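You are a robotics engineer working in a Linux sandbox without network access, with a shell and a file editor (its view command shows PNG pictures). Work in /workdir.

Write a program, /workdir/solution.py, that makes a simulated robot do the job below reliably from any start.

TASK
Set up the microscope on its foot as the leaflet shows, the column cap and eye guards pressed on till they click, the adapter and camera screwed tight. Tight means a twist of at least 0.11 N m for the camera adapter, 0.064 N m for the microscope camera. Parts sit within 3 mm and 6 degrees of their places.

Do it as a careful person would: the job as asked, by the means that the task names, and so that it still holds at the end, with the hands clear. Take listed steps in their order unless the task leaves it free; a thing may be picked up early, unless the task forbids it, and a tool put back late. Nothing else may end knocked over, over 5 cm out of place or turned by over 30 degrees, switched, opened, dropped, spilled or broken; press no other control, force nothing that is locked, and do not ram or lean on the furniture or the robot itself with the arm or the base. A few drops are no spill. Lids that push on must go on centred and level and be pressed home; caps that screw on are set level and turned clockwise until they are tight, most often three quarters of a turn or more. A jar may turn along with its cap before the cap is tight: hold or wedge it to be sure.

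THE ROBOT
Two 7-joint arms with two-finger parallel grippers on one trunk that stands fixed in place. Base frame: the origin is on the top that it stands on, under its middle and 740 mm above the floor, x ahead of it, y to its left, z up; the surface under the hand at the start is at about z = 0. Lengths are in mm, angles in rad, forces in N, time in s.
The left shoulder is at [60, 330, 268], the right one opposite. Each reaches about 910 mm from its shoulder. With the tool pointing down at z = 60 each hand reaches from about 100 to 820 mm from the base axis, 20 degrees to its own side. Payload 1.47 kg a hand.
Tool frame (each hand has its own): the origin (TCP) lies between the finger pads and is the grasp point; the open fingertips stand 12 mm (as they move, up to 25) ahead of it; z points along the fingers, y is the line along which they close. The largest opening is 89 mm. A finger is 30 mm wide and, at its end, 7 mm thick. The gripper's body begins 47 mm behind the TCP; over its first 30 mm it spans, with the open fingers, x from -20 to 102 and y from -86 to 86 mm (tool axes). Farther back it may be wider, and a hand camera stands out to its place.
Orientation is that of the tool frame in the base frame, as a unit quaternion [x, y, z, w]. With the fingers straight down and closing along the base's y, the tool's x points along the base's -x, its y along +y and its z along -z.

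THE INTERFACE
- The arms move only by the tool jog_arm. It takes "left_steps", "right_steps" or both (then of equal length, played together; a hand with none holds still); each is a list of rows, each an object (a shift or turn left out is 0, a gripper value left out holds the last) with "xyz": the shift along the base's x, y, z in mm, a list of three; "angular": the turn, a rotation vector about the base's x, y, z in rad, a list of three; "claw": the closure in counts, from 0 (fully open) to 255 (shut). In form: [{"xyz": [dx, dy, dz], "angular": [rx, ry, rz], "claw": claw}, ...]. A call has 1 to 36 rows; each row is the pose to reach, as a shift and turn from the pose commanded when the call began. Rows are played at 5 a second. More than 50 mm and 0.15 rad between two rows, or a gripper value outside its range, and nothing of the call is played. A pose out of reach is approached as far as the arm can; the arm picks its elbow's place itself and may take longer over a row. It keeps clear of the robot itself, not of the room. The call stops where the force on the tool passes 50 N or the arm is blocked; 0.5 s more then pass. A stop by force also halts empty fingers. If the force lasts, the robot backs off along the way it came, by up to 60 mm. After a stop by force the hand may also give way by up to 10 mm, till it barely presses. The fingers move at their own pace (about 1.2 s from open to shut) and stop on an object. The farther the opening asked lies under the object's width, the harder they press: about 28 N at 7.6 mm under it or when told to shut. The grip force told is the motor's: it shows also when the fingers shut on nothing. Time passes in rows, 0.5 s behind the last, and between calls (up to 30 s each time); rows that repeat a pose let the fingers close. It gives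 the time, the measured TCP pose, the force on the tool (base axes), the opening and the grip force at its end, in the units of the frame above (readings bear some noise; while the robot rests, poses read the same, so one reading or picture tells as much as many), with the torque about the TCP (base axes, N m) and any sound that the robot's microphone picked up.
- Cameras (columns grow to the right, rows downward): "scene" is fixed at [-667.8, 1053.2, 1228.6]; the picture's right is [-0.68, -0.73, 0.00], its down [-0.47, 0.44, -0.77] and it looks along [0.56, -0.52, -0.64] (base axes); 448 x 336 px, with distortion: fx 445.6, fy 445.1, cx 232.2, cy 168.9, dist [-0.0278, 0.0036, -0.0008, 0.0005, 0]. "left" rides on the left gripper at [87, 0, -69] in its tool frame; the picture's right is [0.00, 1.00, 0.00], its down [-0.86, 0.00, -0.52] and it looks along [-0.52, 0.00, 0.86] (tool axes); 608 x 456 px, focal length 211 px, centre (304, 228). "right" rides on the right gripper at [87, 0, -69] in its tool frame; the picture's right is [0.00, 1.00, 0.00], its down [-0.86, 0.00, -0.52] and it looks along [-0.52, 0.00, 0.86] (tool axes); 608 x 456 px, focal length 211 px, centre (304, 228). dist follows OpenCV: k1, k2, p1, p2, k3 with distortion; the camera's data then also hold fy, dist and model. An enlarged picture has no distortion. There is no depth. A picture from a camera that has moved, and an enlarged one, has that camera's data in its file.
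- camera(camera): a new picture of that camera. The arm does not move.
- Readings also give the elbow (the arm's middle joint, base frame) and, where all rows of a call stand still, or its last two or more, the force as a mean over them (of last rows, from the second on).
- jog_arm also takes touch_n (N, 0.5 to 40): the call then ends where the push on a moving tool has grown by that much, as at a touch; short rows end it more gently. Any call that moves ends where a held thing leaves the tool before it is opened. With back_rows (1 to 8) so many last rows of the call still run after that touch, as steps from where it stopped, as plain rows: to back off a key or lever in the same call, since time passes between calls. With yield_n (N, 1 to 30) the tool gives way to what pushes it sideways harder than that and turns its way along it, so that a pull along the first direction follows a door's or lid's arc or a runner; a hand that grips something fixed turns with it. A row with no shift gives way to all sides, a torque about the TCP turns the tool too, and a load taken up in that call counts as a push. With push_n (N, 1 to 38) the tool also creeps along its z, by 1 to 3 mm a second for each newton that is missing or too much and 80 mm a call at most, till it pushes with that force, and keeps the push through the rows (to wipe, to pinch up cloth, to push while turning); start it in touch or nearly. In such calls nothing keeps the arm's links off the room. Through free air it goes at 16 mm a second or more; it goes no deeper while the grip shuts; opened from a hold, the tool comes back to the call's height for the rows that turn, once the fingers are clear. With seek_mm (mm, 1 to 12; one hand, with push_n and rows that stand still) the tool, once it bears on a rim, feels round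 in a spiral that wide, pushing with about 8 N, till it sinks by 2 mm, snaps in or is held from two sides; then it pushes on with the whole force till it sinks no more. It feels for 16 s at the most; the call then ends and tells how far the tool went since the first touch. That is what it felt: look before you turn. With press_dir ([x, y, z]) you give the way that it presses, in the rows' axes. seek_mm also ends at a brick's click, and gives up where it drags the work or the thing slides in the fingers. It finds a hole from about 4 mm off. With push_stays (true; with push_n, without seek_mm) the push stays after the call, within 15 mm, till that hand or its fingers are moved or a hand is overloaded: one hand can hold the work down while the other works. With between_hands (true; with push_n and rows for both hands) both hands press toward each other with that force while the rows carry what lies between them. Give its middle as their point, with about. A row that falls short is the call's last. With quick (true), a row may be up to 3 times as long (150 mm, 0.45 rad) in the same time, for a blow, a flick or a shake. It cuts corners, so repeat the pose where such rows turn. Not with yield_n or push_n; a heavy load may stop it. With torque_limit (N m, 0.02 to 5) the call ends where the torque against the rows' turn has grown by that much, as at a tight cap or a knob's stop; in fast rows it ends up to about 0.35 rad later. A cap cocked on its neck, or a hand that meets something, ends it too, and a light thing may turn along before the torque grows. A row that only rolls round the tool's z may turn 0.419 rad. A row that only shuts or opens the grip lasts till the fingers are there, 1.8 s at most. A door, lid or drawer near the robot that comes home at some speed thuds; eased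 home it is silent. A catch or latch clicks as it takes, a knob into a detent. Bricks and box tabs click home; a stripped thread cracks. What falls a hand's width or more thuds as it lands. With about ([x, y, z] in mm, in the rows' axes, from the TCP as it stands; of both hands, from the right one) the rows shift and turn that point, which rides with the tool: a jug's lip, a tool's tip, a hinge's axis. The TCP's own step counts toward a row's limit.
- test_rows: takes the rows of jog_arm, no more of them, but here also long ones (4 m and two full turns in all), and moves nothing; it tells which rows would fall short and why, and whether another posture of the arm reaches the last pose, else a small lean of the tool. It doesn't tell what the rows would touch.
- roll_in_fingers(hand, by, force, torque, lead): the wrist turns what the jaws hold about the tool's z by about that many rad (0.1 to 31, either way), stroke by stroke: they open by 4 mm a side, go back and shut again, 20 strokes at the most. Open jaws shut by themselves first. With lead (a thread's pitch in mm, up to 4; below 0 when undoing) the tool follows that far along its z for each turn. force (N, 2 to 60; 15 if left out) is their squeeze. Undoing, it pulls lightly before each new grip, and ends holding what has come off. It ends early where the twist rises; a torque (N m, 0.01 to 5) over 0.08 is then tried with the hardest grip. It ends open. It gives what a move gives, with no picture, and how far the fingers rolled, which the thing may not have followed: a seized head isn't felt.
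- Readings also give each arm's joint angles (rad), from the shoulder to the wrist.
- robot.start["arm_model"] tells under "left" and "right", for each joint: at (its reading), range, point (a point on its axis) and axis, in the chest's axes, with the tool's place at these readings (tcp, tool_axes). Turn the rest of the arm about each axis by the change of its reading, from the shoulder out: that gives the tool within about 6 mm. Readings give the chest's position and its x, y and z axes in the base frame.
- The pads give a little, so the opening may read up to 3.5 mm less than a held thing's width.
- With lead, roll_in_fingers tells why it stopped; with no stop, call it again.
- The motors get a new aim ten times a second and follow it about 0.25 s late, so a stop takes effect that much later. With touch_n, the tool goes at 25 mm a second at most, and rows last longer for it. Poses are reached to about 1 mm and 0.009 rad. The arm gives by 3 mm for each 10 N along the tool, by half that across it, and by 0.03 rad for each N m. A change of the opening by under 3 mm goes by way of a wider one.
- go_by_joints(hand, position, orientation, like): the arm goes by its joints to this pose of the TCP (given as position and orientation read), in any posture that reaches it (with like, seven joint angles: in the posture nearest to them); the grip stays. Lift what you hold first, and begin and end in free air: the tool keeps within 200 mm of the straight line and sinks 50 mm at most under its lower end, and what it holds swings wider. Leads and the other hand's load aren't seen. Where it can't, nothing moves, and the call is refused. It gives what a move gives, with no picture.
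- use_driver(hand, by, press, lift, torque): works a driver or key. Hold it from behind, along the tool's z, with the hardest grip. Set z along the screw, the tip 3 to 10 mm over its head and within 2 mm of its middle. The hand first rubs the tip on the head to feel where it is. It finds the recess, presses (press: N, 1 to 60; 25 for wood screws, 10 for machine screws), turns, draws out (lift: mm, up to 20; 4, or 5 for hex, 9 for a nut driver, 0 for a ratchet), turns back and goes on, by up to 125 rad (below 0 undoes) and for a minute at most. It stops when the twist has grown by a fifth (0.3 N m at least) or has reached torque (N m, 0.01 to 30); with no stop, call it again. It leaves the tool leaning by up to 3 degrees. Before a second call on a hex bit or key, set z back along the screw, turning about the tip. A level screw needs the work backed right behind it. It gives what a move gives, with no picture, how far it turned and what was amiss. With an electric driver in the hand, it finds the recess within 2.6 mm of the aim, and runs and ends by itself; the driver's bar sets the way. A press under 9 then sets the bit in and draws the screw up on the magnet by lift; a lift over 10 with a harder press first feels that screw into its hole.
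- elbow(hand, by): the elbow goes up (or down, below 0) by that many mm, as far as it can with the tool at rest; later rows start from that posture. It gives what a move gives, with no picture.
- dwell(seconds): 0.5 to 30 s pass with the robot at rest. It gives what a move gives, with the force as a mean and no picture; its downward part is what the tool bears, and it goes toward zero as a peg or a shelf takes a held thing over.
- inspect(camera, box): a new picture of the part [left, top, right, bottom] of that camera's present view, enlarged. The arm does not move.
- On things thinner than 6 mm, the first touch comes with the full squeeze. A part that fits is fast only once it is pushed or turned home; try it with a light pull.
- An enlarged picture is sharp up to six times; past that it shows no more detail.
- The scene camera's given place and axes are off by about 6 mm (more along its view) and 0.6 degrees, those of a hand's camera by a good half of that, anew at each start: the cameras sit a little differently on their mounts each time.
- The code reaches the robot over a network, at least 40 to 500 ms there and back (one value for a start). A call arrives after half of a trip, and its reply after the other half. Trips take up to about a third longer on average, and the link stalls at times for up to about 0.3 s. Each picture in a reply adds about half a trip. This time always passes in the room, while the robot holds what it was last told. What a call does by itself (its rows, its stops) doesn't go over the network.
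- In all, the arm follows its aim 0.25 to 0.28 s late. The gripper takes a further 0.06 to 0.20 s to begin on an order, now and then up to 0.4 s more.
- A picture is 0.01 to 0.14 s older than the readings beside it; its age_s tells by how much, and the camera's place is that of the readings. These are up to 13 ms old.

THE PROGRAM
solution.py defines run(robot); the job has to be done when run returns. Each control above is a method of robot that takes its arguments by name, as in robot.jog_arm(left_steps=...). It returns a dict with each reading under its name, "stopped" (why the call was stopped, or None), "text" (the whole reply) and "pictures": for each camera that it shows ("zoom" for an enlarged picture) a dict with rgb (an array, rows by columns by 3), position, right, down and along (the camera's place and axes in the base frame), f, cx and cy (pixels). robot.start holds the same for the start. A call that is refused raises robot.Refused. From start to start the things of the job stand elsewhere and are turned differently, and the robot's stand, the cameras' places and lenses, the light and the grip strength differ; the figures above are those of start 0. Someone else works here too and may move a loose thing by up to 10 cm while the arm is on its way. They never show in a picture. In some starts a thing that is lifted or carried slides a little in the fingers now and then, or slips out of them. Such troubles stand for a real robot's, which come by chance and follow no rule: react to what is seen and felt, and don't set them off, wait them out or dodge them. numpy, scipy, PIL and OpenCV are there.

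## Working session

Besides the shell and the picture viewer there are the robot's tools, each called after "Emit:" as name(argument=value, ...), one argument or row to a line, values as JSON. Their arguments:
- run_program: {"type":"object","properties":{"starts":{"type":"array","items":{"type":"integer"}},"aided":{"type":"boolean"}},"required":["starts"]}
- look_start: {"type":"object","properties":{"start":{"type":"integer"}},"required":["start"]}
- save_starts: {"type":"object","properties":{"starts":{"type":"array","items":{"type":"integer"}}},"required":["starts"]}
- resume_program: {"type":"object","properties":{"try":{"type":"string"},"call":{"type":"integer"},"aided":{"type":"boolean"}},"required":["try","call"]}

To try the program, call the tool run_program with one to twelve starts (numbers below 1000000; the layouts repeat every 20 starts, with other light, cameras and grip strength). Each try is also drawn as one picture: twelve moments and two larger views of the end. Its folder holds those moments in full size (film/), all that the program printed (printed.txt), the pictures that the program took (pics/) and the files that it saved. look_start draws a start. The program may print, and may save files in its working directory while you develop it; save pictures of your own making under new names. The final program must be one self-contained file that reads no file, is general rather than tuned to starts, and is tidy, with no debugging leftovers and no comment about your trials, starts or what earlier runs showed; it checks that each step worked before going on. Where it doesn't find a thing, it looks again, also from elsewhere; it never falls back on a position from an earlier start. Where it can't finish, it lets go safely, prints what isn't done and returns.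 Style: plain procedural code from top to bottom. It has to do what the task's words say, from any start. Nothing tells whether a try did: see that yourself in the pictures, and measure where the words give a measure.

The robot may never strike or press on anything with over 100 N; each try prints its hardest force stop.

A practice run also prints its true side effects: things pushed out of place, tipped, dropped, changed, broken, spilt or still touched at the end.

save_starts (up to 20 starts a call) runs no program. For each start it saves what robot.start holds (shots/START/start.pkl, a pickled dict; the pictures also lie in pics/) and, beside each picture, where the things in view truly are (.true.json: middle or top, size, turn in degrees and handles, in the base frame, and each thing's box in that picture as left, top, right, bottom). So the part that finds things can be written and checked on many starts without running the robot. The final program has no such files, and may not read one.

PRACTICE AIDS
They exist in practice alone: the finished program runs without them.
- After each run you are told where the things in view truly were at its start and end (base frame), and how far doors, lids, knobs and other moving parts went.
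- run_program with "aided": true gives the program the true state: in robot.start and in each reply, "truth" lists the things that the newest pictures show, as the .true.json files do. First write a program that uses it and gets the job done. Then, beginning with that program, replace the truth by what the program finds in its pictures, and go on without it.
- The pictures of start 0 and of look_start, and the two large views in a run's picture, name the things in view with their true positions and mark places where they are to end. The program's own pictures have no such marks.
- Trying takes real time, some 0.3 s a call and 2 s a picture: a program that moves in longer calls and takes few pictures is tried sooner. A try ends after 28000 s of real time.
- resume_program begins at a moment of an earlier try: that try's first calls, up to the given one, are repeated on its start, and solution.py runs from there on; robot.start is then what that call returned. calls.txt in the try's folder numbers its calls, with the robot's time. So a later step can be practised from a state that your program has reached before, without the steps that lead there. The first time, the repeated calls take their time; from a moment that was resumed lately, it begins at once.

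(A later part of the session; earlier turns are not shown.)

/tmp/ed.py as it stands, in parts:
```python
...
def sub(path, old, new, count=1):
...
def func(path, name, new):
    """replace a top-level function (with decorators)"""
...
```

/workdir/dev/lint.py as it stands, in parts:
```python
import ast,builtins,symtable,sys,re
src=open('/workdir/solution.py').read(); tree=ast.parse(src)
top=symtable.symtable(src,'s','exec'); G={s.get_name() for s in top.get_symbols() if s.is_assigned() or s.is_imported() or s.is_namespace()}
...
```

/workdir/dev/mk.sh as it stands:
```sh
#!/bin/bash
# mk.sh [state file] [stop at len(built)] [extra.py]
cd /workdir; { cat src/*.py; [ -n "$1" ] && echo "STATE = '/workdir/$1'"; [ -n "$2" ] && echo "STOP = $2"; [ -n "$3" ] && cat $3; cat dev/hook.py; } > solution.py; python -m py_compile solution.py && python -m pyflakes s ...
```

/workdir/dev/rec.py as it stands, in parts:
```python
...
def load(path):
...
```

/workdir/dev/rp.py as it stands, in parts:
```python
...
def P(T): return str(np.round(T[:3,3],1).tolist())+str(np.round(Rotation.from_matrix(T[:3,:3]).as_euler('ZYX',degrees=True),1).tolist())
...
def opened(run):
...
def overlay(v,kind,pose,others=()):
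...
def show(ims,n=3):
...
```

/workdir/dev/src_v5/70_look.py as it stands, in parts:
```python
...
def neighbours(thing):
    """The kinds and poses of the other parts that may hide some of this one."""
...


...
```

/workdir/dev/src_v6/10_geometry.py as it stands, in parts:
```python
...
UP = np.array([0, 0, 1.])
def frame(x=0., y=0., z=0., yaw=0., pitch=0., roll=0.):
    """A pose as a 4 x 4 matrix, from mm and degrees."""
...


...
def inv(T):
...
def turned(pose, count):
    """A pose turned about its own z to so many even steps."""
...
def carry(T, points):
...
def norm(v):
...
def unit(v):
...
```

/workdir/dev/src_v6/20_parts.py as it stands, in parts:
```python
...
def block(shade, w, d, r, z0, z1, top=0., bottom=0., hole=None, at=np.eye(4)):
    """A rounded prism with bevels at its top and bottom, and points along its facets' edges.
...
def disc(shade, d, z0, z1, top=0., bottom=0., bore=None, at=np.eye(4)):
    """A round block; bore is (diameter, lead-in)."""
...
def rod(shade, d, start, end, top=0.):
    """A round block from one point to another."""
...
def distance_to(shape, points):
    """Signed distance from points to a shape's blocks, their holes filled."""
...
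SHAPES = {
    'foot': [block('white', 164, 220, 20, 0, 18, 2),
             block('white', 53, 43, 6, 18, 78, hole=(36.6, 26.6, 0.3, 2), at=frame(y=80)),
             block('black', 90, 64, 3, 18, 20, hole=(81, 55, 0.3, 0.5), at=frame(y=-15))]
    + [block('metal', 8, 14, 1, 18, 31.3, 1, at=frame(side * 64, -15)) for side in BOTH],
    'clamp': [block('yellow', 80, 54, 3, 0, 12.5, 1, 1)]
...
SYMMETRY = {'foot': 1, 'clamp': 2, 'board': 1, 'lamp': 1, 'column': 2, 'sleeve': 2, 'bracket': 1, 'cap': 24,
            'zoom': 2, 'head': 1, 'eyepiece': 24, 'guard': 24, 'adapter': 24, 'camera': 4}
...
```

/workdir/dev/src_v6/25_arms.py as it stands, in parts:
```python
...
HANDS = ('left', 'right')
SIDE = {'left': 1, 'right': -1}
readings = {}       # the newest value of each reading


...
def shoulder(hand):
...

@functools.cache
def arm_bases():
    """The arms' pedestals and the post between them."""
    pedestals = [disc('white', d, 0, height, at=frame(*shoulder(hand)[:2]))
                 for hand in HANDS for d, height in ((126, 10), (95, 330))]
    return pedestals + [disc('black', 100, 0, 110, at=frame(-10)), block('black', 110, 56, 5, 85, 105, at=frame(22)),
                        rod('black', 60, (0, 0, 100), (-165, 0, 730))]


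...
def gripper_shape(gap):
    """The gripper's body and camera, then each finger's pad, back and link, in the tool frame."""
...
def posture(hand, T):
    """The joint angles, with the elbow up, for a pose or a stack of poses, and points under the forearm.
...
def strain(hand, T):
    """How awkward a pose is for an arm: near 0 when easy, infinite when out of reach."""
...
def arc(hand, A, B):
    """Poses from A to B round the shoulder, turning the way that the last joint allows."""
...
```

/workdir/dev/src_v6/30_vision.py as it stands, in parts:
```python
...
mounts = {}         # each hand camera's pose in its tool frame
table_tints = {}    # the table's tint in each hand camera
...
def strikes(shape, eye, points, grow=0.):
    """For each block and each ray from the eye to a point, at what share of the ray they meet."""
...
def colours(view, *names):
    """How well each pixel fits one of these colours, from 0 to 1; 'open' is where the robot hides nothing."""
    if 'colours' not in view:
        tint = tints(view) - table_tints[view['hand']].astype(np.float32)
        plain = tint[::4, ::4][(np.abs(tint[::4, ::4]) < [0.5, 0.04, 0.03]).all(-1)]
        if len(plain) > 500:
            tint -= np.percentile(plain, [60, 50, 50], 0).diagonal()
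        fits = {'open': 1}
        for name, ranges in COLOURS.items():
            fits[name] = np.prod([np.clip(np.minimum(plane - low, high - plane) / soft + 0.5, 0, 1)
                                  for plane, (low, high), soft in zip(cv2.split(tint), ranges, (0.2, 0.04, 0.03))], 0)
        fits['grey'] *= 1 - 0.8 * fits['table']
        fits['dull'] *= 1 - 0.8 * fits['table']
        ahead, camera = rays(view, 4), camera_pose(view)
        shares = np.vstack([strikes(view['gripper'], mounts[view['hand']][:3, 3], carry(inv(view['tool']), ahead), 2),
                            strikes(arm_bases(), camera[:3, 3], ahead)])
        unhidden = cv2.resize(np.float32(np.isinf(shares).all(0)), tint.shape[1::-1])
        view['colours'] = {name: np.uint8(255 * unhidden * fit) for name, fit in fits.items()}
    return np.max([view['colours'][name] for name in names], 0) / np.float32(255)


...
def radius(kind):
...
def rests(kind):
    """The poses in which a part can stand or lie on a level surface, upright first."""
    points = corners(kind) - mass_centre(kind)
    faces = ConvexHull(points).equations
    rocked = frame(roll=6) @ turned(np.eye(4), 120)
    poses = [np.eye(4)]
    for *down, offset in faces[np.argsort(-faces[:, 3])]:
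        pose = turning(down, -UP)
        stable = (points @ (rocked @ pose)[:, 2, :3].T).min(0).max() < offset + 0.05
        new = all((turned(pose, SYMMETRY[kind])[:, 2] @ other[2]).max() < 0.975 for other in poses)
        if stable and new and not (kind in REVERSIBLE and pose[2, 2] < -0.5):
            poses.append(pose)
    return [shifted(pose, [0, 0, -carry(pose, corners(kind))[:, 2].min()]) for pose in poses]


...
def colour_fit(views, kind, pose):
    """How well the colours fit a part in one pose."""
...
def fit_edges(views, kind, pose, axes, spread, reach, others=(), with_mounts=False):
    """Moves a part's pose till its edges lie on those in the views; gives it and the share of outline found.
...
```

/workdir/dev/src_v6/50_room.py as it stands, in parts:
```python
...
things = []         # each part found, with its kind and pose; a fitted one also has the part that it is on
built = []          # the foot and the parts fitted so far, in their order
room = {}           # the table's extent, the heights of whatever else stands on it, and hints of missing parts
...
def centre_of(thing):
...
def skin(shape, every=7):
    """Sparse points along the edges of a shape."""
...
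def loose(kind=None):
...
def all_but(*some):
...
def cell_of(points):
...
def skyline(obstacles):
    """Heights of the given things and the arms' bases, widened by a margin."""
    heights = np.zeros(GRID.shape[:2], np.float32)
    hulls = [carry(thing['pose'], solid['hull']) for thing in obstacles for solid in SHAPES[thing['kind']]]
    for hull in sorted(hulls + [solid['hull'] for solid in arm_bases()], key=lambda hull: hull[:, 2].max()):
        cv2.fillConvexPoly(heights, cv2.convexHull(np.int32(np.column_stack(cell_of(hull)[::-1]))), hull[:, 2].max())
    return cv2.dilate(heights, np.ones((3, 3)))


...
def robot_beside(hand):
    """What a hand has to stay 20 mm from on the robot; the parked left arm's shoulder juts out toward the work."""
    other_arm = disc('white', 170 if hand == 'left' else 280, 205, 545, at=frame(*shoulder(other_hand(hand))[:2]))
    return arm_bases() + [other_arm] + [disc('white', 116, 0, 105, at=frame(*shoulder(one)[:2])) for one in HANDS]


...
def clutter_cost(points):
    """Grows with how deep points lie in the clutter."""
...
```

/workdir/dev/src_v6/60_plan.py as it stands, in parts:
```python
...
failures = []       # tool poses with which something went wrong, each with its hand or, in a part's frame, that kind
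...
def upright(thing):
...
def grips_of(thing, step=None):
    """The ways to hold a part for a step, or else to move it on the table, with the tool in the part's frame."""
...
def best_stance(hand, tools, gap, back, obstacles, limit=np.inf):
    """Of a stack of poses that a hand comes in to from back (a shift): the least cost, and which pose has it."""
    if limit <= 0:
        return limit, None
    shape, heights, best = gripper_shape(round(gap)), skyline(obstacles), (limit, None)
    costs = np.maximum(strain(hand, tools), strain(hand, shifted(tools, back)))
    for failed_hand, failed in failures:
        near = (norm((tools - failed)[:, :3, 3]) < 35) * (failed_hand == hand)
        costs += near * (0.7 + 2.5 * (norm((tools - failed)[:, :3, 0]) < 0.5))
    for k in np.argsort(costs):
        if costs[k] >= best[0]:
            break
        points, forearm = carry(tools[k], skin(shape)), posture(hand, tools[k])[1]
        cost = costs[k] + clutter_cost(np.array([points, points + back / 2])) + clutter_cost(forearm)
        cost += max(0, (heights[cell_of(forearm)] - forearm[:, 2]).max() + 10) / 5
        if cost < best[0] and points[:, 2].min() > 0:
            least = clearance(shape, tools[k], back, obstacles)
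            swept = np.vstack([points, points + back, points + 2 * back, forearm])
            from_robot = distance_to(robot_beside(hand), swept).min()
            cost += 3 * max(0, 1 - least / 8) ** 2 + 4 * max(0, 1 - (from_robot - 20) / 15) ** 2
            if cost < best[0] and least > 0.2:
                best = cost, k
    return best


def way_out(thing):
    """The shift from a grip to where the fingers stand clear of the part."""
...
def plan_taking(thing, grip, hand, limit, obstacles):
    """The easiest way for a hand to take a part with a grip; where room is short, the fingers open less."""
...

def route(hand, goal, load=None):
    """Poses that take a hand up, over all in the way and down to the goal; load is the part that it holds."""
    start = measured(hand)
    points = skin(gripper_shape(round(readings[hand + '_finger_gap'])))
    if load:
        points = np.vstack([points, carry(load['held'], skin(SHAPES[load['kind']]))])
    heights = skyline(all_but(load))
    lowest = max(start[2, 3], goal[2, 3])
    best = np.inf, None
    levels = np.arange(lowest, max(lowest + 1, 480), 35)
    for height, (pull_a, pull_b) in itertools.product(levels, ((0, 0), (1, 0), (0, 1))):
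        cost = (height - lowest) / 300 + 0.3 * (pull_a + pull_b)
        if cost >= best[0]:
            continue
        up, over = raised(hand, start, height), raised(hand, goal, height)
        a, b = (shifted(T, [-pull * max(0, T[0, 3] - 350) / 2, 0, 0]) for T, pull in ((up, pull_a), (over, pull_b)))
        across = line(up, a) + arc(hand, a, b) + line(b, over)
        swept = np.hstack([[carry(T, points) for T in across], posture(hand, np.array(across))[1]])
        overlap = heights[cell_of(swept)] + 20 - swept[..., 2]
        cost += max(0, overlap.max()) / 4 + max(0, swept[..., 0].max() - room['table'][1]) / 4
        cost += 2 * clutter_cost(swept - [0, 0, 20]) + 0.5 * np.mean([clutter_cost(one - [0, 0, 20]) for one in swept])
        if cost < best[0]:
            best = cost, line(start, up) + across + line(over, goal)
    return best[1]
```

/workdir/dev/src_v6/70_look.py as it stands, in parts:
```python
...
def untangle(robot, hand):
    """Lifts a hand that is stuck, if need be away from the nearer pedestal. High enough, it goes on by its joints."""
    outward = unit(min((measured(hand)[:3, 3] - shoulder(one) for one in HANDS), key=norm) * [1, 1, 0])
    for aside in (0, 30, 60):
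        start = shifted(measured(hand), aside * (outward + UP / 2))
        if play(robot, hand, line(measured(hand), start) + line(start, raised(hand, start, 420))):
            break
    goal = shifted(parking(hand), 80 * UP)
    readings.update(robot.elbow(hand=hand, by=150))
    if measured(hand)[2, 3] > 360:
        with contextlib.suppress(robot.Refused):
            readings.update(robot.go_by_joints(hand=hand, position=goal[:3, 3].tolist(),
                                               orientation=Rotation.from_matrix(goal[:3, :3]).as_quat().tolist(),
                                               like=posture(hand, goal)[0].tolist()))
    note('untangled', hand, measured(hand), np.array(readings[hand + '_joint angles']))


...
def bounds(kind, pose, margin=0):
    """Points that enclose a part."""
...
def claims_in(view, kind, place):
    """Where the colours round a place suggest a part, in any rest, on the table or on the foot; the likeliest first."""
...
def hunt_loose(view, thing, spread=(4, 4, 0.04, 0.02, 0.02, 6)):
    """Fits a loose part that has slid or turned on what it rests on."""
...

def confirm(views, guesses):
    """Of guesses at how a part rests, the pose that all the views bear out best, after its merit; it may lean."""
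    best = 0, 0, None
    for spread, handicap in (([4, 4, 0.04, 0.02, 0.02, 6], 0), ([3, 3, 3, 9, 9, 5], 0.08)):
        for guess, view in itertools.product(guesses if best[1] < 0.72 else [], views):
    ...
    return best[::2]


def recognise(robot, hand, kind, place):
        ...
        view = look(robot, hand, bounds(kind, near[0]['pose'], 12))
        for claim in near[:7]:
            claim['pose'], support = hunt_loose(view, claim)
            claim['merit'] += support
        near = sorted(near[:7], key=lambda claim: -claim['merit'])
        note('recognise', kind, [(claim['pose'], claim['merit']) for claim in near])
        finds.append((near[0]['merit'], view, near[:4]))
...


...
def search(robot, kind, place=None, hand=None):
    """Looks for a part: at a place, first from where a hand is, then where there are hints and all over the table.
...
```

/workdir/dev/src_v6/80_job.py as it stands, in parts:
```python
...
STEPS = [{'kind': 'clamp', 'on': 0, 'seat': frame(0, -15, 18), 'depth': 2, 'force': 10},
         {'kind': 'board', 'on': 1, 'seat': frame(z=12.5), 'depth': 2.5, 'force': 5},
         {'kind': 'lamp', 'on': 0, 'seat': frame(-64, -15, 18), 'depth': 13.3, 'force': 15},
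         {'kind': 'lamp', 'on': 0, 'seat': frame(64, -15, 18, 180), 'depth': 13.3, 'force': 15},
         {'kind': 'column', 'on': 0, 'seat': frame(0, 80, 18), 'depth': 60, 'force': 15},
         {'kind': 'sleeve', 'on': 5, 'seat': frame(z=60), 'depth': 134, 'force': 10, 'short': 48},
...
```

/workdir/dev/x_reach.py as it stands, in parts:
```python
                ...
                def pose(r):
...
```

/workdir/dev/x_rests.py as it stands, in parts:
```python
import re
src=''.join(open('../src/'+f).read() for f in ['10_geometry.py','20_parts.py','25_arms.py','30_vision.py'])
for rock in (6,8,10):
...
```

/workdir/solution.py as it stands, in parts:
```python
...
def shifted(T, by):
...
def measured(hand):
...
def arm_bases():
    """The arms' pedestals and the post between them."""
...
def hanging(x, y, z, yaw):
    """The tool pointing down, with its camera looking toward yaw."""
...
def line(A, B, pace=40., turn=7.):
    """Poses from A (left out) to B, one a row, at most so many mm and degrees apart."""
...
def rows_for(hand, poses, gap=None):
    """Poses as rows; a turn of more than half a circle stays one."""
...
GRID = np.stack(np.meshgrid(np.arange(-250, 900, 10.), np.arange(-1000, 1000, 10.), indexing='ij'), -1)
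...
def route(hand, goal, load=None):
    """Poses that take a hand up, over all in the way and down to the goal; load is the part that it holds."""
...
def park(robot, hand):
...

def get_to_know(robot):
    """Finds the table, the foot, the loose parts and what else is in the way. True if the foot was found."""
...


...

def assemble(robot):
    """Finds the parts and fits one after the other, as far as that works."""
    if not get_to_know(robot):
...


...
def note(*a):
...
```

```bash
cd /workdir/dev && cat > st.py <<'E'
"""load a planning state of a run"""
from rp import *
import time
def state(run,call=None):
    C=load('/workdir/runs/'+run)
    calls=sorted(int(re.search(r'state_(\d+)',f)[1]) for f in glob.glob('/workdir/runs/'+run+'/state_*.pkl'))
    call=calls[0] if call is None else call
    readings.clear(); readings.update(C[0][2])
    for n,k,r in C[1:call+1]:
        if isinstance(r,dict): readings.update(r)
    s=pickle.load(open('/workdir/runs/%s/state_%d.pkl'%(run,call),'rb'))
    things[:]=s['things']; built[:]=s['built']; room.update(hints=[]); room.update(s['room']); mounts.update(s['mounts']); table_tints.update(s['table_tints']); failures.clear()
    return C,calls
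E
cat > x1.py <<'E'
from st import *
C,calls=state('028_start120',435)
th=loose('camera')[0]
for g in grips_of(th,STEPS[15]):
  for hand in HANDS:
    for s in turned(th['pose'],4):
        tool=s@g['tool']; pts=carry(tool,skin(gripper_shape(60))); back=way_out(th); fa=posture(hand,tool)[1]
        sw=np.vstack([pts,pts+back,pts+2*back,fa])
        d=[distance_to([so],sw).min() for so in robot_beside(hand)]
        print(hand,P(tool),np.round(strain(hand,tool),2),np.round(d))
E
python x1.py; python -c "
from PIL import Image
im=Image.open('/workdir/runs/028_start120/pics/000_scene.png') if __import__('os').path.exists('/workdir/runs/028_start120/pics/000_scene.png') else None
print(im)"; ls ../runs/028_start120/film
```

```text
left [111.0, -26.1, 39.0][-50.2, 0.0, 180.0] 0.16 [262. 169. 195. 188.  23.   4.  34. 150. 243. 177.]
left [111.0, -26.1, 39.0][39.8, 0.0, -180.0] 0.16 [243. 169. 209. 206.  18.  -9.  32. 168. 233. 196.]
left [111.0, -26.1, 39.0][129.8, -0.0, -180.0] 0.39 [218. 169. 201. 199.   9.  -4.  23. 161. 203. 188.]
left [111.0, -26.1, 39.0][-140.2, -0.0, 180.0] 0.16 [243. 169. 186. 174.  18.  -9.  32. 137. 233. 164.]
right [111.0, -26.1, 39.0][-50.2, 0.0, 180.0] 0.28 [262. 253. 195. 127.  23.   4.  34. 161. 243. 177.]
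right [111.0, -26.1, 39.0][39.8, 0.0, -180.0] 0.28 [243. 243. 209. 127.  18.  -9.  32. 151. 233. 196.]
right [111.0, -26.1, 39.0][129.8, -0.0, -180.0] 0.28 [218. 214. 201. 127.   9.  -4.  23. 121. 203. 188.]
right [111.0, -26.1, 39.0][-140.2, -0.0, 180.0] 0.33 [243. 243. 186. 127.  18.  -9.  32. 151. 233. 164.]
<PIL.PngImagePlugin.PngImageFile image mode=RGB size=448x336 at 0x7F88269696A0>
00_0s.png
01_39s.png
02_78s.png
03_148s.png
04_217s.png
05_305s.png
06_385s.png
07_551s.png
08_761s.png
09_945s.png
10_1109s.png
11_1263s.png
```

```bash
cd /workdir/dev && cat > x_post.py <<'E'
import re as _re
def assemble(robot):
    park(robot,'right')
    for y,z,yaw in [(-26,39,-50),(-26,39,130),(0,39,0),(0,39,180),(0,20,90),(-60,20,-45),(0,120,90),(60,20,45),(0,20,0)]:
        a=hanging(230,y,z,yaw)
        poses=route('left',shifted(a,[0,0,0])) if False else line(measured('left'),hanging(300,200,300,yaw),200,60)+[hanging(230,y,300,yaw),a]
        n=len(poses)
        xs=np.arange(190,55,-5)
        poses+=[hanging(x,y,z,yaw) for x in xs]
        r=robot.test_rows(**rows_for('left',poses))
        m=_re.search(r'row (\d+): ([^;]*);',r['text'])
        if m:
            k=int(m[1])-1; T=poses[k]; pts=carry(T,skin(gripper_shape(89)))
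            note(y,z,yaw,'x',T[0,3],m[2],[distance_to([so],pts).min() for so in arm_bases()[4:]])
        else: note(y,z,yaw,'free',r['text'][-200:])
E
./mk.sh "" "" dev/x_post.py; sed -i 's/^def get_to_know(robot):/def get_to_know(robot):/' ../solution.py; python - <<'E'
s=open('/workdir/solution.py').read()
s=s.replace("def assemble(robot):\n    park(robot,'right')","def assemble(robot):\n    room.update(table=[0,700,-800,800],clutter=np.zeros(GRID.shape[:2])); park(robot,'right')")
open('/workdir/solution.py','w').write(s)
E
```

```text
(no output)
```

Emit:
run_program(
  starts=[120],
)

```text
start 120: the program ran to its end; ended at 13 s after 12 calls; force stops 0; side effects: none; picture: runs/029_start120/film.png
truly, at the start (base frame, mm): microscope foot middle [370.0, 150.0, 39.0], turned -90.0 degrees; board clamp middle [391.0, 311.0, 8.0], turned -48.0 degrees; practice board middle [272.0, 405.0, 14.0], turned -90.0 degrees; spot lamp middle [237.0, 310.0, 34.0], turned 9.0 degrees; spot lamp middle [472.0, 434.0, 34.0], turned 157.0 degrees; microscope column middle [628.0, 376.0, 97.0], turned 4.0 degrees; spacer sleeve middle [378.0, 538.0, 18.0], turned -127.0 degrees; focus bracket middle [575.0, 251.0, 32.0], turned 100.0 degrees; zoom body middle [152.0, 190.0, 48.0], turned 173.0 degrees; prism head middle [443.0, -68.0, 35.0], turned 63.0 degrees; microscope eyepiece middle [225.0, 5.0, 25.0], turned -176.0 degrees; microscope eyepiece middle [452.0, -213.0, 25.0], turned 121.0 degrees; column cap middle [509.0, 363.0, 7.0], turned -41.0 degrees; eye guard middle [175.0, 74.0, 7.0], turned 180.0 degrees; eye guard middle [134.0, -257.0, 7.0], turned -137.0 degrees; camera adapter middle [341.0, -53.0, 18.0], turned -91.0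 degrees
truly, at the end (base frame, mm): microscope foot middle [370.0, 150.0, 39.0], turned -90.0 degrees; board clamp middle [391.0, 311.0, 8.0], turned -48.0 degrees; practice board middle [272.0, 405.0, 14.0], turned -90.0 degrees; spot lamp middle [237.0, 310.0, 34.0], turned 9.0 degrees; spot lamp middle [472.0, 434.0, 34.0], turned 157.0 degrees; microscope column middle [628.0, 376.0, 97.0], turned 4.0 degrees; spacer sleeve middle [378.0, 538.0, 18.0], turned -127.0 degrees; focus bracket middle [575.0, 251.0, 32.0], turned 100.0 degrees; zoom body middle [152.0, 190.0, 48.0], turned 173.0 degrees; prism head middle [443.0, -68.0, 35.0], turned 63.0 degrees; microscope eyepiece middle [225.0, 5.0, 25.0], turned -176.0 degrees; microscope eyepiece middle [452.0, -213.0, 25.0], turned 121.0 degrees; column cap middle [509.0, 363.0, 7.0], turned -41.0 degrees; eye guard middle [175.0, 74.0, 7.0], turned 180.0 degrees; eye guard middle [134.0, -257.0, 7.0], turned -137.0 degrees; camera adapter middle [341.0, -53.0, 18.0], turned -91.0 degrees
Not done: foot, clamp, board, lamp, lamp, column, sleeve, bracket, cap, zoom, head, eyepiece, eyepiece, guard, guard, adapter, camera
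```

```bash
cd /workdir && cat runs/029_start120/log.txt | cut -c1-330
```

```text
4 t11 -26 39 -50 x 75.0 the arm would meet the robot's body (-9.0 -4.0 -3.82)
5 t11 -26 39 130 x 341.8 the arm would meet the robot's body (405.96 383.79 389.22)
6 t11 0 39 0 x 230.0 the arm would meet the robot's body (252.64 230.09 152.47)
7 t11 0 39 180 x 362.7 the arm would meet the robot's body (448.64 427.04 434.07)
8 t11 0 20 90 x 300.0 the arm would meet the robot's body (320.94 297.06 298.56)
9 t11 -60 20 -45 x 105.0 the arm would meet the robot's body (-22.92 -9.8 -10.15)
10 t11 0 120 90 x 300.0 the arm would meet the robot's body (320.94 297.06 298.56)
11 t11 60 20 45 x 230.0 the arm would meet the robot's body (239.83 219.98 172.59)
12 t11 0 20 0 x 230.0 the arm would meet the robot's body (252.64 230.09 152.47)
12 t11 END real 16 cpu 0 rss 103
```

```bash
cd /workdir/dev && cat ed.py && python - <<'E'
from ed import *
sub('25_arms.py','''@functools.cache
def arm_bases():
    """The arms' pedestals and the post between them."""
    pedestals = [disc('white', d, 0, height, at=frame(*shoulder(hand)[:2]))
                 for hand in HANDS for d, height in ((126, 10), (95, 330))]
    return pedestals + [disc('black', 100, 0, 110, at=frame(-10)), block('black', 110, 56, 5, 85, 105, at=frame(22)),
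                        rod('black', 60, (0, 0, 100), (-165, 0, 730))]
''','''@functools.cache
def pedestals():
    return [disc('white', d, 0, height, at=frame(*shoulder(hand)[:2]))
            for hand in HANDS for d, height in ((126, 10), (95, 330))]
''')
sub('25_arms.py','''readings = {}       # the newest value of each reading
''','''POST = [disc('black', 100, 0, 110, at=frame(-10)), block('black', 110, 56, 5, 85, 105, at=frame(22)),
        rod('black', 60, (0, 0, 100), (-165, 0, 730))]      # it stands between the arms
readings = {}       # the newest value of each reading
''')
sub('30_vision.py','strikes(arm_bases(), camera','strikes(pedestals() + POST, camera')
sub('50_room.py','''    """Heights of the given things and the arms' bases, widened by a margin."""''','''    """Heights of the given things and the robot's fixed parts, widened by a margin."""''')
sub('50_room.py',"for solid in arm_bases()], key","for solid in pedestals() + POST], key")
sub('50_room.py',"return arm_bases() + [other_arm]","return pedestals() + [other_arm]")
sub('60_plan.py','''            from_robot = distance_to(robot_beside(hand), swept).min()
            cost += 3 * max(0, 1 - least / 8) ** 2 + 4 * max(0, 1 - (from_robot - 20) / 15) ** 2''','''            from_robot = min(distance_to(robot_beside(hand), swept).min() - 20, distance_to(POST, swept).min() + 3)
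            cost += 3 * max(0, 1 - least / 8) ** 2 + 4 * max(0, 1 - from_robot / 15) ** 2''')
sub('30_vision.py','frame(roll=6)','frame(roll=7)')
E
grep -n arm_bases ../src/*; cat > x2.py <<'E'
from st import *
runs=['026_start%d'%k for k in range(100,112)]+['025_start%d'%k for k in range(72,80)]
if len(sys.argv)>1: runs=runs[int(sys.argv[1])::2]
def taking(thing,obst):
    best={'cost':18}
    for grip,hand in itertools.product(grips_of(thing),HANDS):
        p=plan_taking(thing,grip,hand,best['cost'],obst)
        if 'hand' in p: best=p
    return best
for run in runs:
    state(run); t=time.time()
    ghosts=[built[0]]
    for step in STEPS: ghosts.append({'kind':step['kind'],'pose':ghosts[step['on']]['pose']@step['seat']})
    out=[]
    for th in loose():
        k=max(i for i,s in enumerate(STEPS) if s['kind']==th['kind'])
        if k<5: continue
        later=[o for o in loose() if o is not th and min(i for i,s in enumerate(STEPS) if s['kind']==o['kind'])>=k-1]
        a=taking(th,all_but(th)); b=taking(th,later+ghosts[:k+1])
        if b['cost']>1.5: out.append('%s %.1f%s>%.1f%s'%(th['kind'],a['cost'],a.get('hand','?')[0],b['cost'],b.get('hand','?')[0]))
    print(run,out,'%.0fs'%(time.time()-t),flush=True)
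E
(python x2.py 0 > /tmp/a0 2>&1 & python x2.py 1 > /tmp/a1 2>&1; wait); cat /tmp/a0 /tmp/a1 | sort
```

```text
import re,sys
def sub(path, old, new, count=1):
    s=open('/workdir/src/'+path).read()
    assert s.count(old)>=1, (path, old[:60])
    assert count!=1 or s.count(old)==1, ('many', path, old[:60])
    open('/workdir/src/'+path,'w').write(s.replace(old,new))
def func(path, name, new):
    """replace a top-level function (with decorators)"""
    s=open('/workdir/src/'+path).read()
    m=re.search(r'^(@[^\n]*\n)*def '+name+r'\(.*?(?=^\S|\Z)', re.sub(r'(?m)^def '+name+r'\(', lambda x:x.group(0), s), re.S|re.M)
    start=m.start(); d=s.index('def '+name+'(',start)
    n=re.search(r'\n\n+(?=\S)', s[d:]); end=d+n.start()+1 if n else len(s)
    open('/workdir/src/'+path,'w').write(s[:start]+new.strip('\n')+'\n'+s[end:])
025_start72 [] 10s
025_start73 [] 5s
025_start74 ['head 2.5l>2.5l'] 10s
025_start75 ['zoom 2.0r>2.0r'] 8s
025_start76 ['guard 3.2r>1.7r', 'eyepiece 1.8r>1.8r'] 8s
025_start77 ['cap 1.5l>1.5l'] 15s
025_start78 ['sleeve 1.6l>1.6l', 'adapter 1.7r>1.7r'] 12s
025_start79 ['zoom 1.7r>1.7r'] 6s
026_start100 ['camera 1.8l>1.8l', 'guard 3.4r>3.4r'] 13s
026_start101 [] 5s
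026_start102 ['eyepiece 1.7r>1.7r'] 9s
026_start103 [] 8s
026_start104 ['adapter 1.7r>2.0r', 'eyepiece 1.6r>1.6r'] 14s
026_start105 ['guard 1.7r>1.7r'] 6s
026_start106 ['cap 1.5l>1.5l'] 12s
026_start107 ['guard 1.7r>1.7r', 'eyepiece 1.7r>1.7r'] 11s
026_start108 ['camera 3.1r>1.6r', 'adapter 6.5l>6.7l'] 18s
026_start109 ['guard 3.7r>1.8l'] 14s
026_start110 ['adapter 2.3r>1.7r'] 11s
026_start111 [] 7s
```

```bash
cd /workdir/dev && python - <<'E'
from ed import *
func('60_plan.py','raised','''
def outward(T):
    """The level direction away from the nearer pedestal."""
    return unit(min((T[:3, 3] - shoulder(hand) for hand in HANDS), key=norm) * [1, 1, 0])


def raised(hand, T, height):
    """A pose lifted to a height, kept clear of the robot itself and drawn in as far as the arm needs."""
    T = shifted(T, [0, 0, max(0, height - T[2, 3])])
    for _ in range(8):
        if distance_to(robot_beside(hand), carry(T, skin(gripper_shape(60)))).min() < 55:
            T = shifted(T, 20 * outward(T))
        elif not posture(hand, T)[0][3] > 0.75:
            T = shifted(T, 20 * unit((shoulder(hand) - T[:3, 3]) * [1, 1, 0]))
    return T


def sweep(hand, poses, points):
    """Where points that ride with the tool, and the forearm, are at each pose."""
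    return np.hstack([[carry(T, points) for T in poses], posture(hand, np.array(poses))[1]])


def kept_low(hand, poses, points, heights):
    """A level way, lowered till it has to rise for something, so that a part that slips doesn't fall far."""
    swept, heights = sweep(hand, poses, points), cv2.dilate(np.maximum(heights, room['clutter']), np.ones((7, 7)))
    spare = np.minimum.accumulate((swept[..., 2] - heights[cell_of(swept)]).min(1)) - 40
    poses = [shifted(T, -max(0, drop) * UP) for T, drop in zip(poses, np.append(spare[1:], 0))]
    return poses[:1] + [T for A, B in itertools.pairwise(poses) for T in line(A, B, 45, 8)]
''')
func('60_plan.py','route','''
def route(hand, goal, load=None):
    """Poses that take a hand up, over all in the way and down to the goal; load is the part that it holds."""
    start = measured(hand)
    points = skin(gripper_shape(round(readings[hand + '_finger_gap'])))
    if load:
        points = np.vstack([points, carry(load['held'], skin(SHAPES[load['kind']]))])
    heights = skyline(all_but(load))
    lowest = max(start[2, 3], goal[2, 3])
    best = np.inf, None
    levels = np.arange(lowest, max(lowest + 1, 480), 35)
    for height, (pull_a, pull_b) in itertools.product(levels, ((0, 0), (1, 0), (0, 1))):
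        cost = (height - lowest) / 300 + 0.3 * (pull_a + pull_b)
        if cost >= best[0]:
            continue
        up, over = raised(hand, start, height), raised(hand, goal, height)
        a, b = (shifted(T, [-pull * max(0, T[0, 3] - 350) / 2, 0, 0]) for T, pull in ((up, pull_a), (over, pull_b)))
        across = line(up, a) * pull_a + arc(hand, a, b) + line(b, over) * pull_b
        swept = sweep(hand, [up] + across, points)
        overlap = heights[cell_of(swept)] + 20 - swept[..., 2]
        cost += max(0, overlap.max()) / 4 + max(0, swept[..., 0].max() - room['table'][1]) / 4
        cost += 2 * clutter_cost(swept - [0, 0, 20]) + 0.5 * np.mean([clutter_cost(one - [0, 0, 20]) for one in swept])
        if cost < best[0]:
            best = cost, [up] + across
    across = kept_low(hand, best[1], points, heights) if load else best[1]
    return line(start, across[0]) + across[1:] + line(across[-1], goal)
''')
sub('70_look.py','''    outward = unit(min((measured(hand)[:3, 3] - shoulder(one) for one in HANDS), key=norm) * [1, 1, 0])
    for aside in (0, 30, 60):
        start = shifted(measured(hand), aside * (outward + UP / 2))''','''    for aside in (0, 30, 60):
        start = shifted(measured(hand), aside * (outward(measured(hand)) + UP / 2))''')
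sub('70_look.py','''def confirm(views, guesses):''','''def refit(view, claim):
    """Fits a claim to a view's edges, from other yaws too while that fit is poor; its merit grows by the support."""
    centre, best = frame(*centre_of(claim)), (claim['pose'], 0)
    for yaw in (0, -25, 25, -50, 50):
        if best[1] < 0.65 and (yaw == 0 or SYMMETRY[claim['kind']] < 24 or not upright(claim)):
            turn = centre @ frame(yaw=yaw) @ inv(centre)
            best = max(best, hunt_loose(view, dict(claim, pose=turn @ claim['pose'])), key=lambda fit: fit[1])
    return dict(claim, pose=best[0], merit=claim['merit'] + best[1])


def confirm(views, guesses):''')
sub('70_look.py','''        for claim in near[:7]:
            claim['pose'], support = hunt_loose(view, claim)
            claim['merit'] += support
        near = sorted(near[:7], key=lambda claim: -claim['merit'])
''','''        near = sorted((refit(view, claim) for claim in near[:7]), key=lambda claim: -claim['merit'])
''')
E
python - <<'E'
import sys; print(sys.version)
E
grep -n "recognise\|confirm" ../runs/028_start126/log.txt | head -20 | cut -c1-420
```

```text
3.13.15 (main, Aug  5 2026, 12:25:43) [GCC 15.3.0]
11:65 t183 recognise column (([258.8, 599.2, 18.0][-0.4, -89.9, -89.9] 0.99) ([259.4, 554.7, 18.0][-2.6, -89.9, -87.1] 0.92) ([224.9, 740.1, 194.0][-6.3, -0.0, 180.0] 0.9) ([228.7, 738.0, 0.0][152.3, -0.0, -0.0] 0.89) ([258.3, 658.2, 18.0][-4.6, -89.9, -85.7] 0.88) ([413.1, 759.9, 21.4][91.5, 56.2, -90.0] 0.8) ([249.3, 604.9, 21.4][-34.5, 56.2, -90.0] 0.71))
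12:66 t183 recognise column (([245.6, 767.0, 13.3][90.1, 0.1, 90.0] 0.95) ([247.0, 729.9, 18.0][-109.6, -89.9, -96.8] 0.79) ([257.8, 728.1, 13.2][40.4, 0.0, 90.0] 0.68) ([252.7, 774.2, 13.2][52.7, 0.0, 90.0] 0.67))
14:73 t208 recognise column (([52.1, 219.9, 0.0][93.5, 0.0, 0.0] 1.49) ([45.8, 207.8, 194.0][46.5, 0.0, 180.0] 1.31) ([39.3, 159.9, 194.0][88.9, -0.0, 180.0] 1.02) ([-4.8, 288.6, 194.0][116.5, -0.0, 180.0] 0.97) ([9.0, 201.3, 194.0][76.5, 0.0, 180.0] 0.86) ([41.3, 160.4, 0.0][6.0, -0.0, -0.0] 0.83) ([-40.0, 298.8, -0.0][163.6, -0.0, -0.0] 0.7))
15:74 t208 recognise column (([105.6, -45.1, 21.4][51.9, 56.2, -90.0] 0.82))
16:75 t208 recognise column (([-83.5, 364.3, 21.4][-126.9, 56.2, -90.0] 0.66))
18:80 t228   confirm [51.9, 219.5, 0.0][94.4, 0.0, 0.0] 0.27 0.87
19:80 t228   confirm [37.1, 224.0, 0.0][98.2, -0.0, 0.0] 0.53 1.15
20:80 t228   confirm [46.5, 216.3, 193.9][43.9, 0.0, -180.0] 0.75 1.44
21:80 t228   confirm [46.5, 216.3, 193.9][43.9, 0.0, -180.0] 0.75 1.44
22:80 t228   confirm [39.3, 160.2, 194.0][88.8, -0.0, -180.0] 0.08 0.4
23:80 t228   confirm [45.3, 158.9, 194.0][94.6, -0.0, -180.0] 0.14 0.49
24:80 t228   confirm [-4.3, 288.0, 194.0][114.7, -0.0, -180.0] 0.0 0.44
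25:80 t228   confirm [-4.4, 288.0, 194.0][115.0, -0.0, -180.0] 0.0 0.44
129:253 t681 recognise column (([111.2, -555.8, 21.4][-111.9, 56.2, -90.0] 1.35) ([283.2, -619.6, 18.0][64.6, -89.9, -86.3] 1.25) ([283.1, -620.7, 13.2][-111.9, 0.1, 90.0] 1.11) ([160.6, -575.7, 21.4][-111.9, 56.3, -90.0] 1.1) ([230.3, -493.9, 0.0][57.2, 0.0, -0.0] 1.07) ([54.7, -533.2, 21.4][-111.9, 56.2, -90.0] 1.07) ([104.7, -602.8, 0.0][12.5, 0.0, 0.0] 0.81))
130:254 t681 recognise column (([263.5, -707.1, 0.0][45.3, -0.0, 0.0] 0.78) ([253.9, -703.0, 194.0][-141.7, -0.0, 180.0] 0.77))
131:255 t681 recognise column (([18.4, -428.6, 194.0][67.1, 0.0, 180.0] 0.75) ([21.9, -479.3, -0.0][135.5, -0.0, -0.0] 0.68) ([-31.8, -324.5, 13.1][58.6, 0.0, 90.0] 0.66))
133:261 t708   confirm [110.9, -555.8, 21.4][-111.8, 56.2, -90.0] 0.39 1.04
134:261 t708   confirm [111.9, -552.4, 21.3][-111.8, 56.2, -90.0] 0.37 0.88
135:261 t708   confirm [283.2, -619.9, 18.0][65.9, -89.9, -87.7] 0.52 1.15
136:261 t708   confirm [283.8, -618.9, 18.0][62.7, -89.9, -84.5] 0.43 1.12
```

```bash
cd /workdir/dev && sed -i 's/if best\[1\] < 0.65 and (yaw == 0/if best[1] < 0.8 and (yaw == 0/' ../src/70_look.py && cat > x3.py <<'E'
from st import *
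C,L,view=opened('028_start126')
calls=sorted(int(re.search(r'state_(\d+)',f)[1]) for f in glob.glob('/workdir/runs/028_start126/state_*.pkl')); print(calls)
state('028_start126')
things[:]=[t for t in things if t['kind']!='column']
print([i for i,(n,k,r) in enumerate(C[:82]) if n=='inspect'])
t=time.time()
claims=claims_in(view(72),'column',np.array([50,220.]))
near=[c for c in claims if norm(centre_of(c)-centre_of(claims[0]))<1.3*radius('column')]
near=sorted((refit(view(73),c) for c in near[:7]),key=lambda c:-c['merit'])
for c in near: print(P(c['pose']),c['merit'])
print(time.time()-t)
m,p=confirm([view(73),view(80)],near[:4]); print(m,P(p), time.time()-t)
E
python x3.py 2>&1 | grep -v "^ *\[" | cut -c1-200
```

```text
28.599576473236084
Traceback (most recent call last):
  File "/workdir/dev/x3.py", line 13, in <module>
    m,p=confirm([view(73),view(80)],near[:4]); print(m,P(p), time.time()-t)
        ~~~~~~~^^^^^^^^^^^^^^^^^^^^^^^^^^^^^^
  File "/workdir/src/70_look.py", line 214, in confirm
    note('  confirm', pose, support, merit)
    ^^^^
NameError: name 'note' is not defined. Did you mean: 'None'?
```

```bash
cd /workdir/dev && sed -i 's/^import time$/import time, data\ndata.note=lambda *a: None/' st.py && python x3.py 2>&1 | cut -c1-200
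```

```text
[80, 103, 124, 145, 167, 542, 600, 620, 655, 676, 696, 718, 741, 766, 810, 877]
[3, 6, 8, 11, 13, 17, 20, 22, 27, 32, 37, 45, 50, 55, 64, 65, 66, 72, 73, 74, 75, 80]
[52.2, 218.8, -0.0][93.1, -0.0, -0.0] 1.444749604717812
[0.2, 281.9, -0.0][98.6, -0.0, 0.0] 1.0525015731720642
[70.3, 368.4, 18.0][179.8, -89.9, -96.0] 1.0309345334224496
[44.8, 378.2, 21.4][177.5, 56.3, -90.0] 0.9438976066050591
[39.2, 155.7, -0.0][88.7, -0.0, 0.0] 0.9167290323985332
[6.9, 204.8, -0.0][67.2, -0.0, 0.0] 0.8878411767944886
[97.9, 315.4, 21.3][173.9, 56.2, -90.0] 0.8186178158402851
28.557863473892212
Traceback (most recent call last):
  File "/workdir/dev/x3.py", line 13, in <module>
    m,p=confirm([view(73),view(80)],near[:4]); print(m,P(p), time.time()-t)
                                                       ~^^^
  File "/workdir/dev/rp.py", line 5, in P
    def P(T): return str(np.round(T[:3,3],1).tolist())+str(np.round(Rotation.from_matrix(T[:3,:3]).as_euler('ZYX',degrees=True),1).tolist())
                                  ~^^^^^^
TypeError: 'NoneType' object is not subscriptable
```

```bash
cd /workdir/dev && cat > x4.py <<'E'
from st import *
C,L,view=opened('028_start126')
state('028_start126')
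things[:]=[t for t in things if t['kind']!='column']
A=frame(52.2,218.8,0,93.1); B=frame(46.5,216.3,0,43.9)
ims=[]
for i in (73,80):
    v=view(i)
    for T in (A,B):
        p,s=hunt_loose(v,{'kind':'column','pose':T}); print(i,P(p),s,colour_fit([v],'column',p))
        ims.append(overlay(v,'column',p))
show(ims,2)
E
python x4.py
```

```text
73 [52.2, 220.3, -0.0][93.5, -0.0, -0.0] 0.7846916388874845 0.5633685195155578
73 [46.5, 216.7, -0.0][43.9, 0.0, 0.0] 0.7763415140112935 0.5392377387391514
80 [37.1, 224.4, 0.0][97.0, 0.0, 0.0] 0.6809639297535042 0.5874303152633603
80 [46.4, 216.5, -0.0][43.5, 0.0, 0.0] 0.9057725473025408 0.7874134948096886
```

View /workdir/v/a.png

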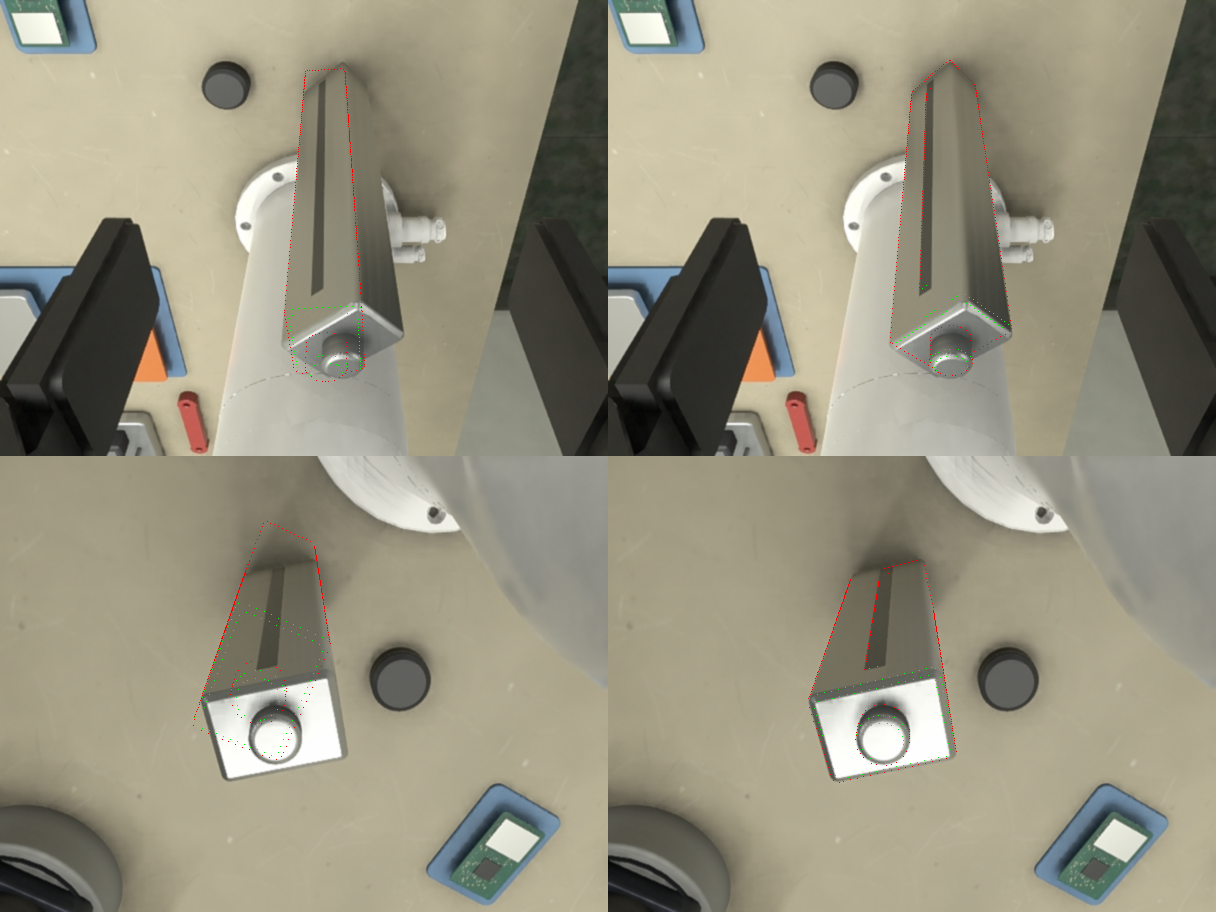

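```bash
cd /workdir/dev && python - <<'E'
from ed import *
s=open('/workdir/src/70_look.py').read()
a=s.index('def refit('); b=s.index('def confirm(')
open('/workdir/src/70_look.py','w').write(s[:a]+s[b:])
sub('70_look.py','''        near = sorted((refit(view, claim) for claim in near[:7]), key=lambda claim: -claim['merit'])
''','''        for claim in near[:7]:
            claim['pose'], support = hunt_loose(view, claim)
            claim['merit'] += support
        near = sorted(near[:7], key=lambda claim: -claim['merit'])
''')
func('70_look.py','confirm','''
def confirm(views, guesses):
    """Of guesses at how a part rests, the pose that all the views bear out best, after its merit.

    While none fits well, they are tried at other yaws and leaning.
    """
    level, leaning, best = [4, 4, 0.04, 0.02, 0.02, 6], [3, 3, 3, 9, 9, 5], (0, 0, None)
    swung = [dict(guess, pose=frame(*centre_of(guess), yaw) @ frame(*-centre_of(guess)) @ guess['pose'])
             for guess in guesses[:2] for yaw in (-25, 25, -50, 50)]
    for some, spread, handicap in ((guesses, level, 0), (swung, level, 0.02), (guesses, leaning, 0.08)):
        for guess, view in itertools.product(some if best[1] < 0.72 else [], views):
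            kind, axes, others = guess['kind'], frame(*centre_of(guess)), neighbours(guess)
            pose = fit_edges(views, kind, hunt_loose(view, guess, spread)[0], axes, spread, 2, others)[0]
            supports = [fit_edges([one], kind, pose, axes, np.repeat([0.3, 0.1], 3), 1.2, others)[1] for one in views]
            support = min(supports) - handicap
            merit = support + colour_fit(views, kind, pose)
            note('  confirm', pose, support, merit)
            if support > 0.45 and merit > max(best[0], 1.15) and bounds(kind, pose)[:, 2].min() > -2.5:
                best = merit, support, pose
    return best[::2]
''')
E
cat > x3.py <<'E'
from st import *
data.note=lambda *a: print(P(a[1]),np.round(a[2:],2))
C,L,view=opened('028_start126')
state('028_start126')
things[:]=[t for t in things if t['kind']!='column']
t=time.time()
claims=claims_in(view(72),'column',np.array([50,220.]))
near=[c for c in claims if norm(centre_of(c)-centre_of(claims[0]))<1.3*radius('column')]
for claim in near[:7]:
    claim['pose'], support = hunt_loose(view(73), claim)
    claim['merit'] += support
near = sorted(near[:7], key=lambda claim: -claim['merit'])
print(time.time()-t)
m,p=confirm([view(73),view(80)],near[:4]); print(m,P(p), time.time()-t)
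E
python x3.py 2>&1 | cut -c1-200
```

```text
8.1998291015625
[51.9, 219.7, -0.0][94.4, 0.0, 0.0] [0.25 0.85]
[37.1, 224.0, -0.1][98.1, 0.0, 0.0] [0.53 1.15]
[0.1, 282.8, -0.0][98.8, -0.0, 0.0] [0.   0.54]
[7.9, 287.4, -0.0][107.2, -0.0, 0.0] [0.06 0.37]
[44.9, 381.3, 21.4][177.4, 56.3, -90.0] [0.11 0.56]
[44.6, 373.6, 21.4][177.4, 56.3, -90.0] [0.14 0.59]
[39.3, 155.2, -0.0][88.9, -0.0, 0.0] [0.04 0.38]
[45.8, 155.2, -0.0][91.3, -0.0, -0.0] [0.14 0.47]
[54.8, 222.8, -0.1][83.8, -0.0, 0.0] [0.43 1.02]
[46.4, 216.4, -0.1][43.7, 0.0, 0.0] [0.75 1.51]
[52.0, 225.7, -0.1][96.8, -0.0, -0.0] [0.23 0.79]
[42.0, 222.2, -0.0][118.3, 0.0, -0.0] [0.21 0.89]
[46.4, 216.5, -0.1][43.7, 0.0, -0.0] [0.76 1.52]
[46.4, 216.4, -0.1][43.7, 0.0, 0.0] [0.75 1.51]
[46.6, 215.3, -0.0][158.1, -0.0, 0.0] [0.56 1.27]
[45.7, 220.8, -0.1][143.3, 0.0, -0.0] [0.46 1.14]
[0.9, 278.2, -0.0][98.9, -0.0, 0.0] [-0.02  0.5 ]
[0.9, 279.9, -0.0][75.1, -0.0, 0.0] [-0.02  0.48]
[-2.6, 281.9, -0.0][112.1, -0.0, -0.0] [-0.02  0.44]
[8.7, 280.2, 0.0][125.4, -0.0, 0.0] [0.02 0.33]
[3.3, 285.7, -0.0][45.6, -0.0, 0.0] [-0.02  0.38]
[0.4, 282.3, -0.0][48.9, -0.0, 0.0] [-0.02  0.43]
[-7.9, 281.3, 0.0][159.5, -0.0, 0.0] [-0.02  0.45]
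[13.5, 269.1, -0.0][154.5, -0.0, -0.0] [0.06 0.32]
1.5174100024757746 [46.4, 216.5, -0.1][43.7, 0.0, -0.0] 29.762372970581055
```

```bash
cd /workdir/dev && python - <<'E'
from ed import *
sub('60_plan.py','line(up, a) * pull_a + arc(hand, a, b) + line(b, over) * pull_b','line(up, a) + arc(hand, a, b) + line(b, over)')
sub('60_plan.py','''        swept = sweep(hand, [up] + across, points)''','''        swept = sweep(hand, across, points)''')
sub('60_plan.py','''            best = cost, [up] + across
    across = kept_low(hand, best[1], points, heights) if load else best[1]
    return line(start, across[0]) + across[1:] + line(across[-1], goal)''','''            best = cost, across
    across = kept_low(hand, best[1], points, heights) if load else best[1]
    return line(start, across[0]) + across + line(across[-1], goal)''')
sub('60_plan.py','gripper_shape(60)))).min() < 55','gripper_shape(60)))).min() < 45')
E
sed -n '/^def route/,$p' ../src/60_plan.py
```

```text
def route(hand, goal, load=None):
    """Poses that take a hand up, over all in the way and down to the goal; load is the part that it holds."""
    start = measured(hand)
    points = skin(gripper_shape(round(readings[hand + '_finger_gap'])))
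    if load:
        points = np.vstack([points, carry(load['held'], skin(SHAPES[load['kind']]))])
    heights = skyline(all_but(load))
    lowest = max(start[2, 3], goal[2, 3])
    best = np.inf, None
    levels = np.arange(lowest, max(lowest + 1, 480), 35)
    for height, (pull_a, pull_b) in itertools.product(levels, ((0, 0), (1, 0), (0, 1))):
        cost = (height - lowest) / 300 + 0.3 * (pull_a + pull_b)
        if cost >= best[0]:
            continue
        up, over = raised(hand, start, height), raised(hand, goal, height)
        a, b = (shifted(T, [-pull * max(0, T[0, 3] - 350) / 2, 0, 0]) for T, pull in ((up, pull_a), (over, pull_b)))
        across = line(up, a) + arc(hand, a, b) + line(b, over)
        swept = sweep(hand, across, points)
        overlap = heights[cell_of(swept)] + 20 - swept[..., 2]
        cost += max(0, overlap.max()) / 4 + max(0, swept[..., 0].max() - room['table'][1]) / 4
        cost += 2 * clutter_cost(swept - [0, 0, 20]) + 0.5 * np.mean([clutter_cost(one - [0, 0, 20]) for one in swept])
        if cost < best[0]:
            best = cost, across
    across = kept_low(hand, best[1], points, heights) if load else best[1]
    return line(start, across[0]) + across + line(across[-1], goal)
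```

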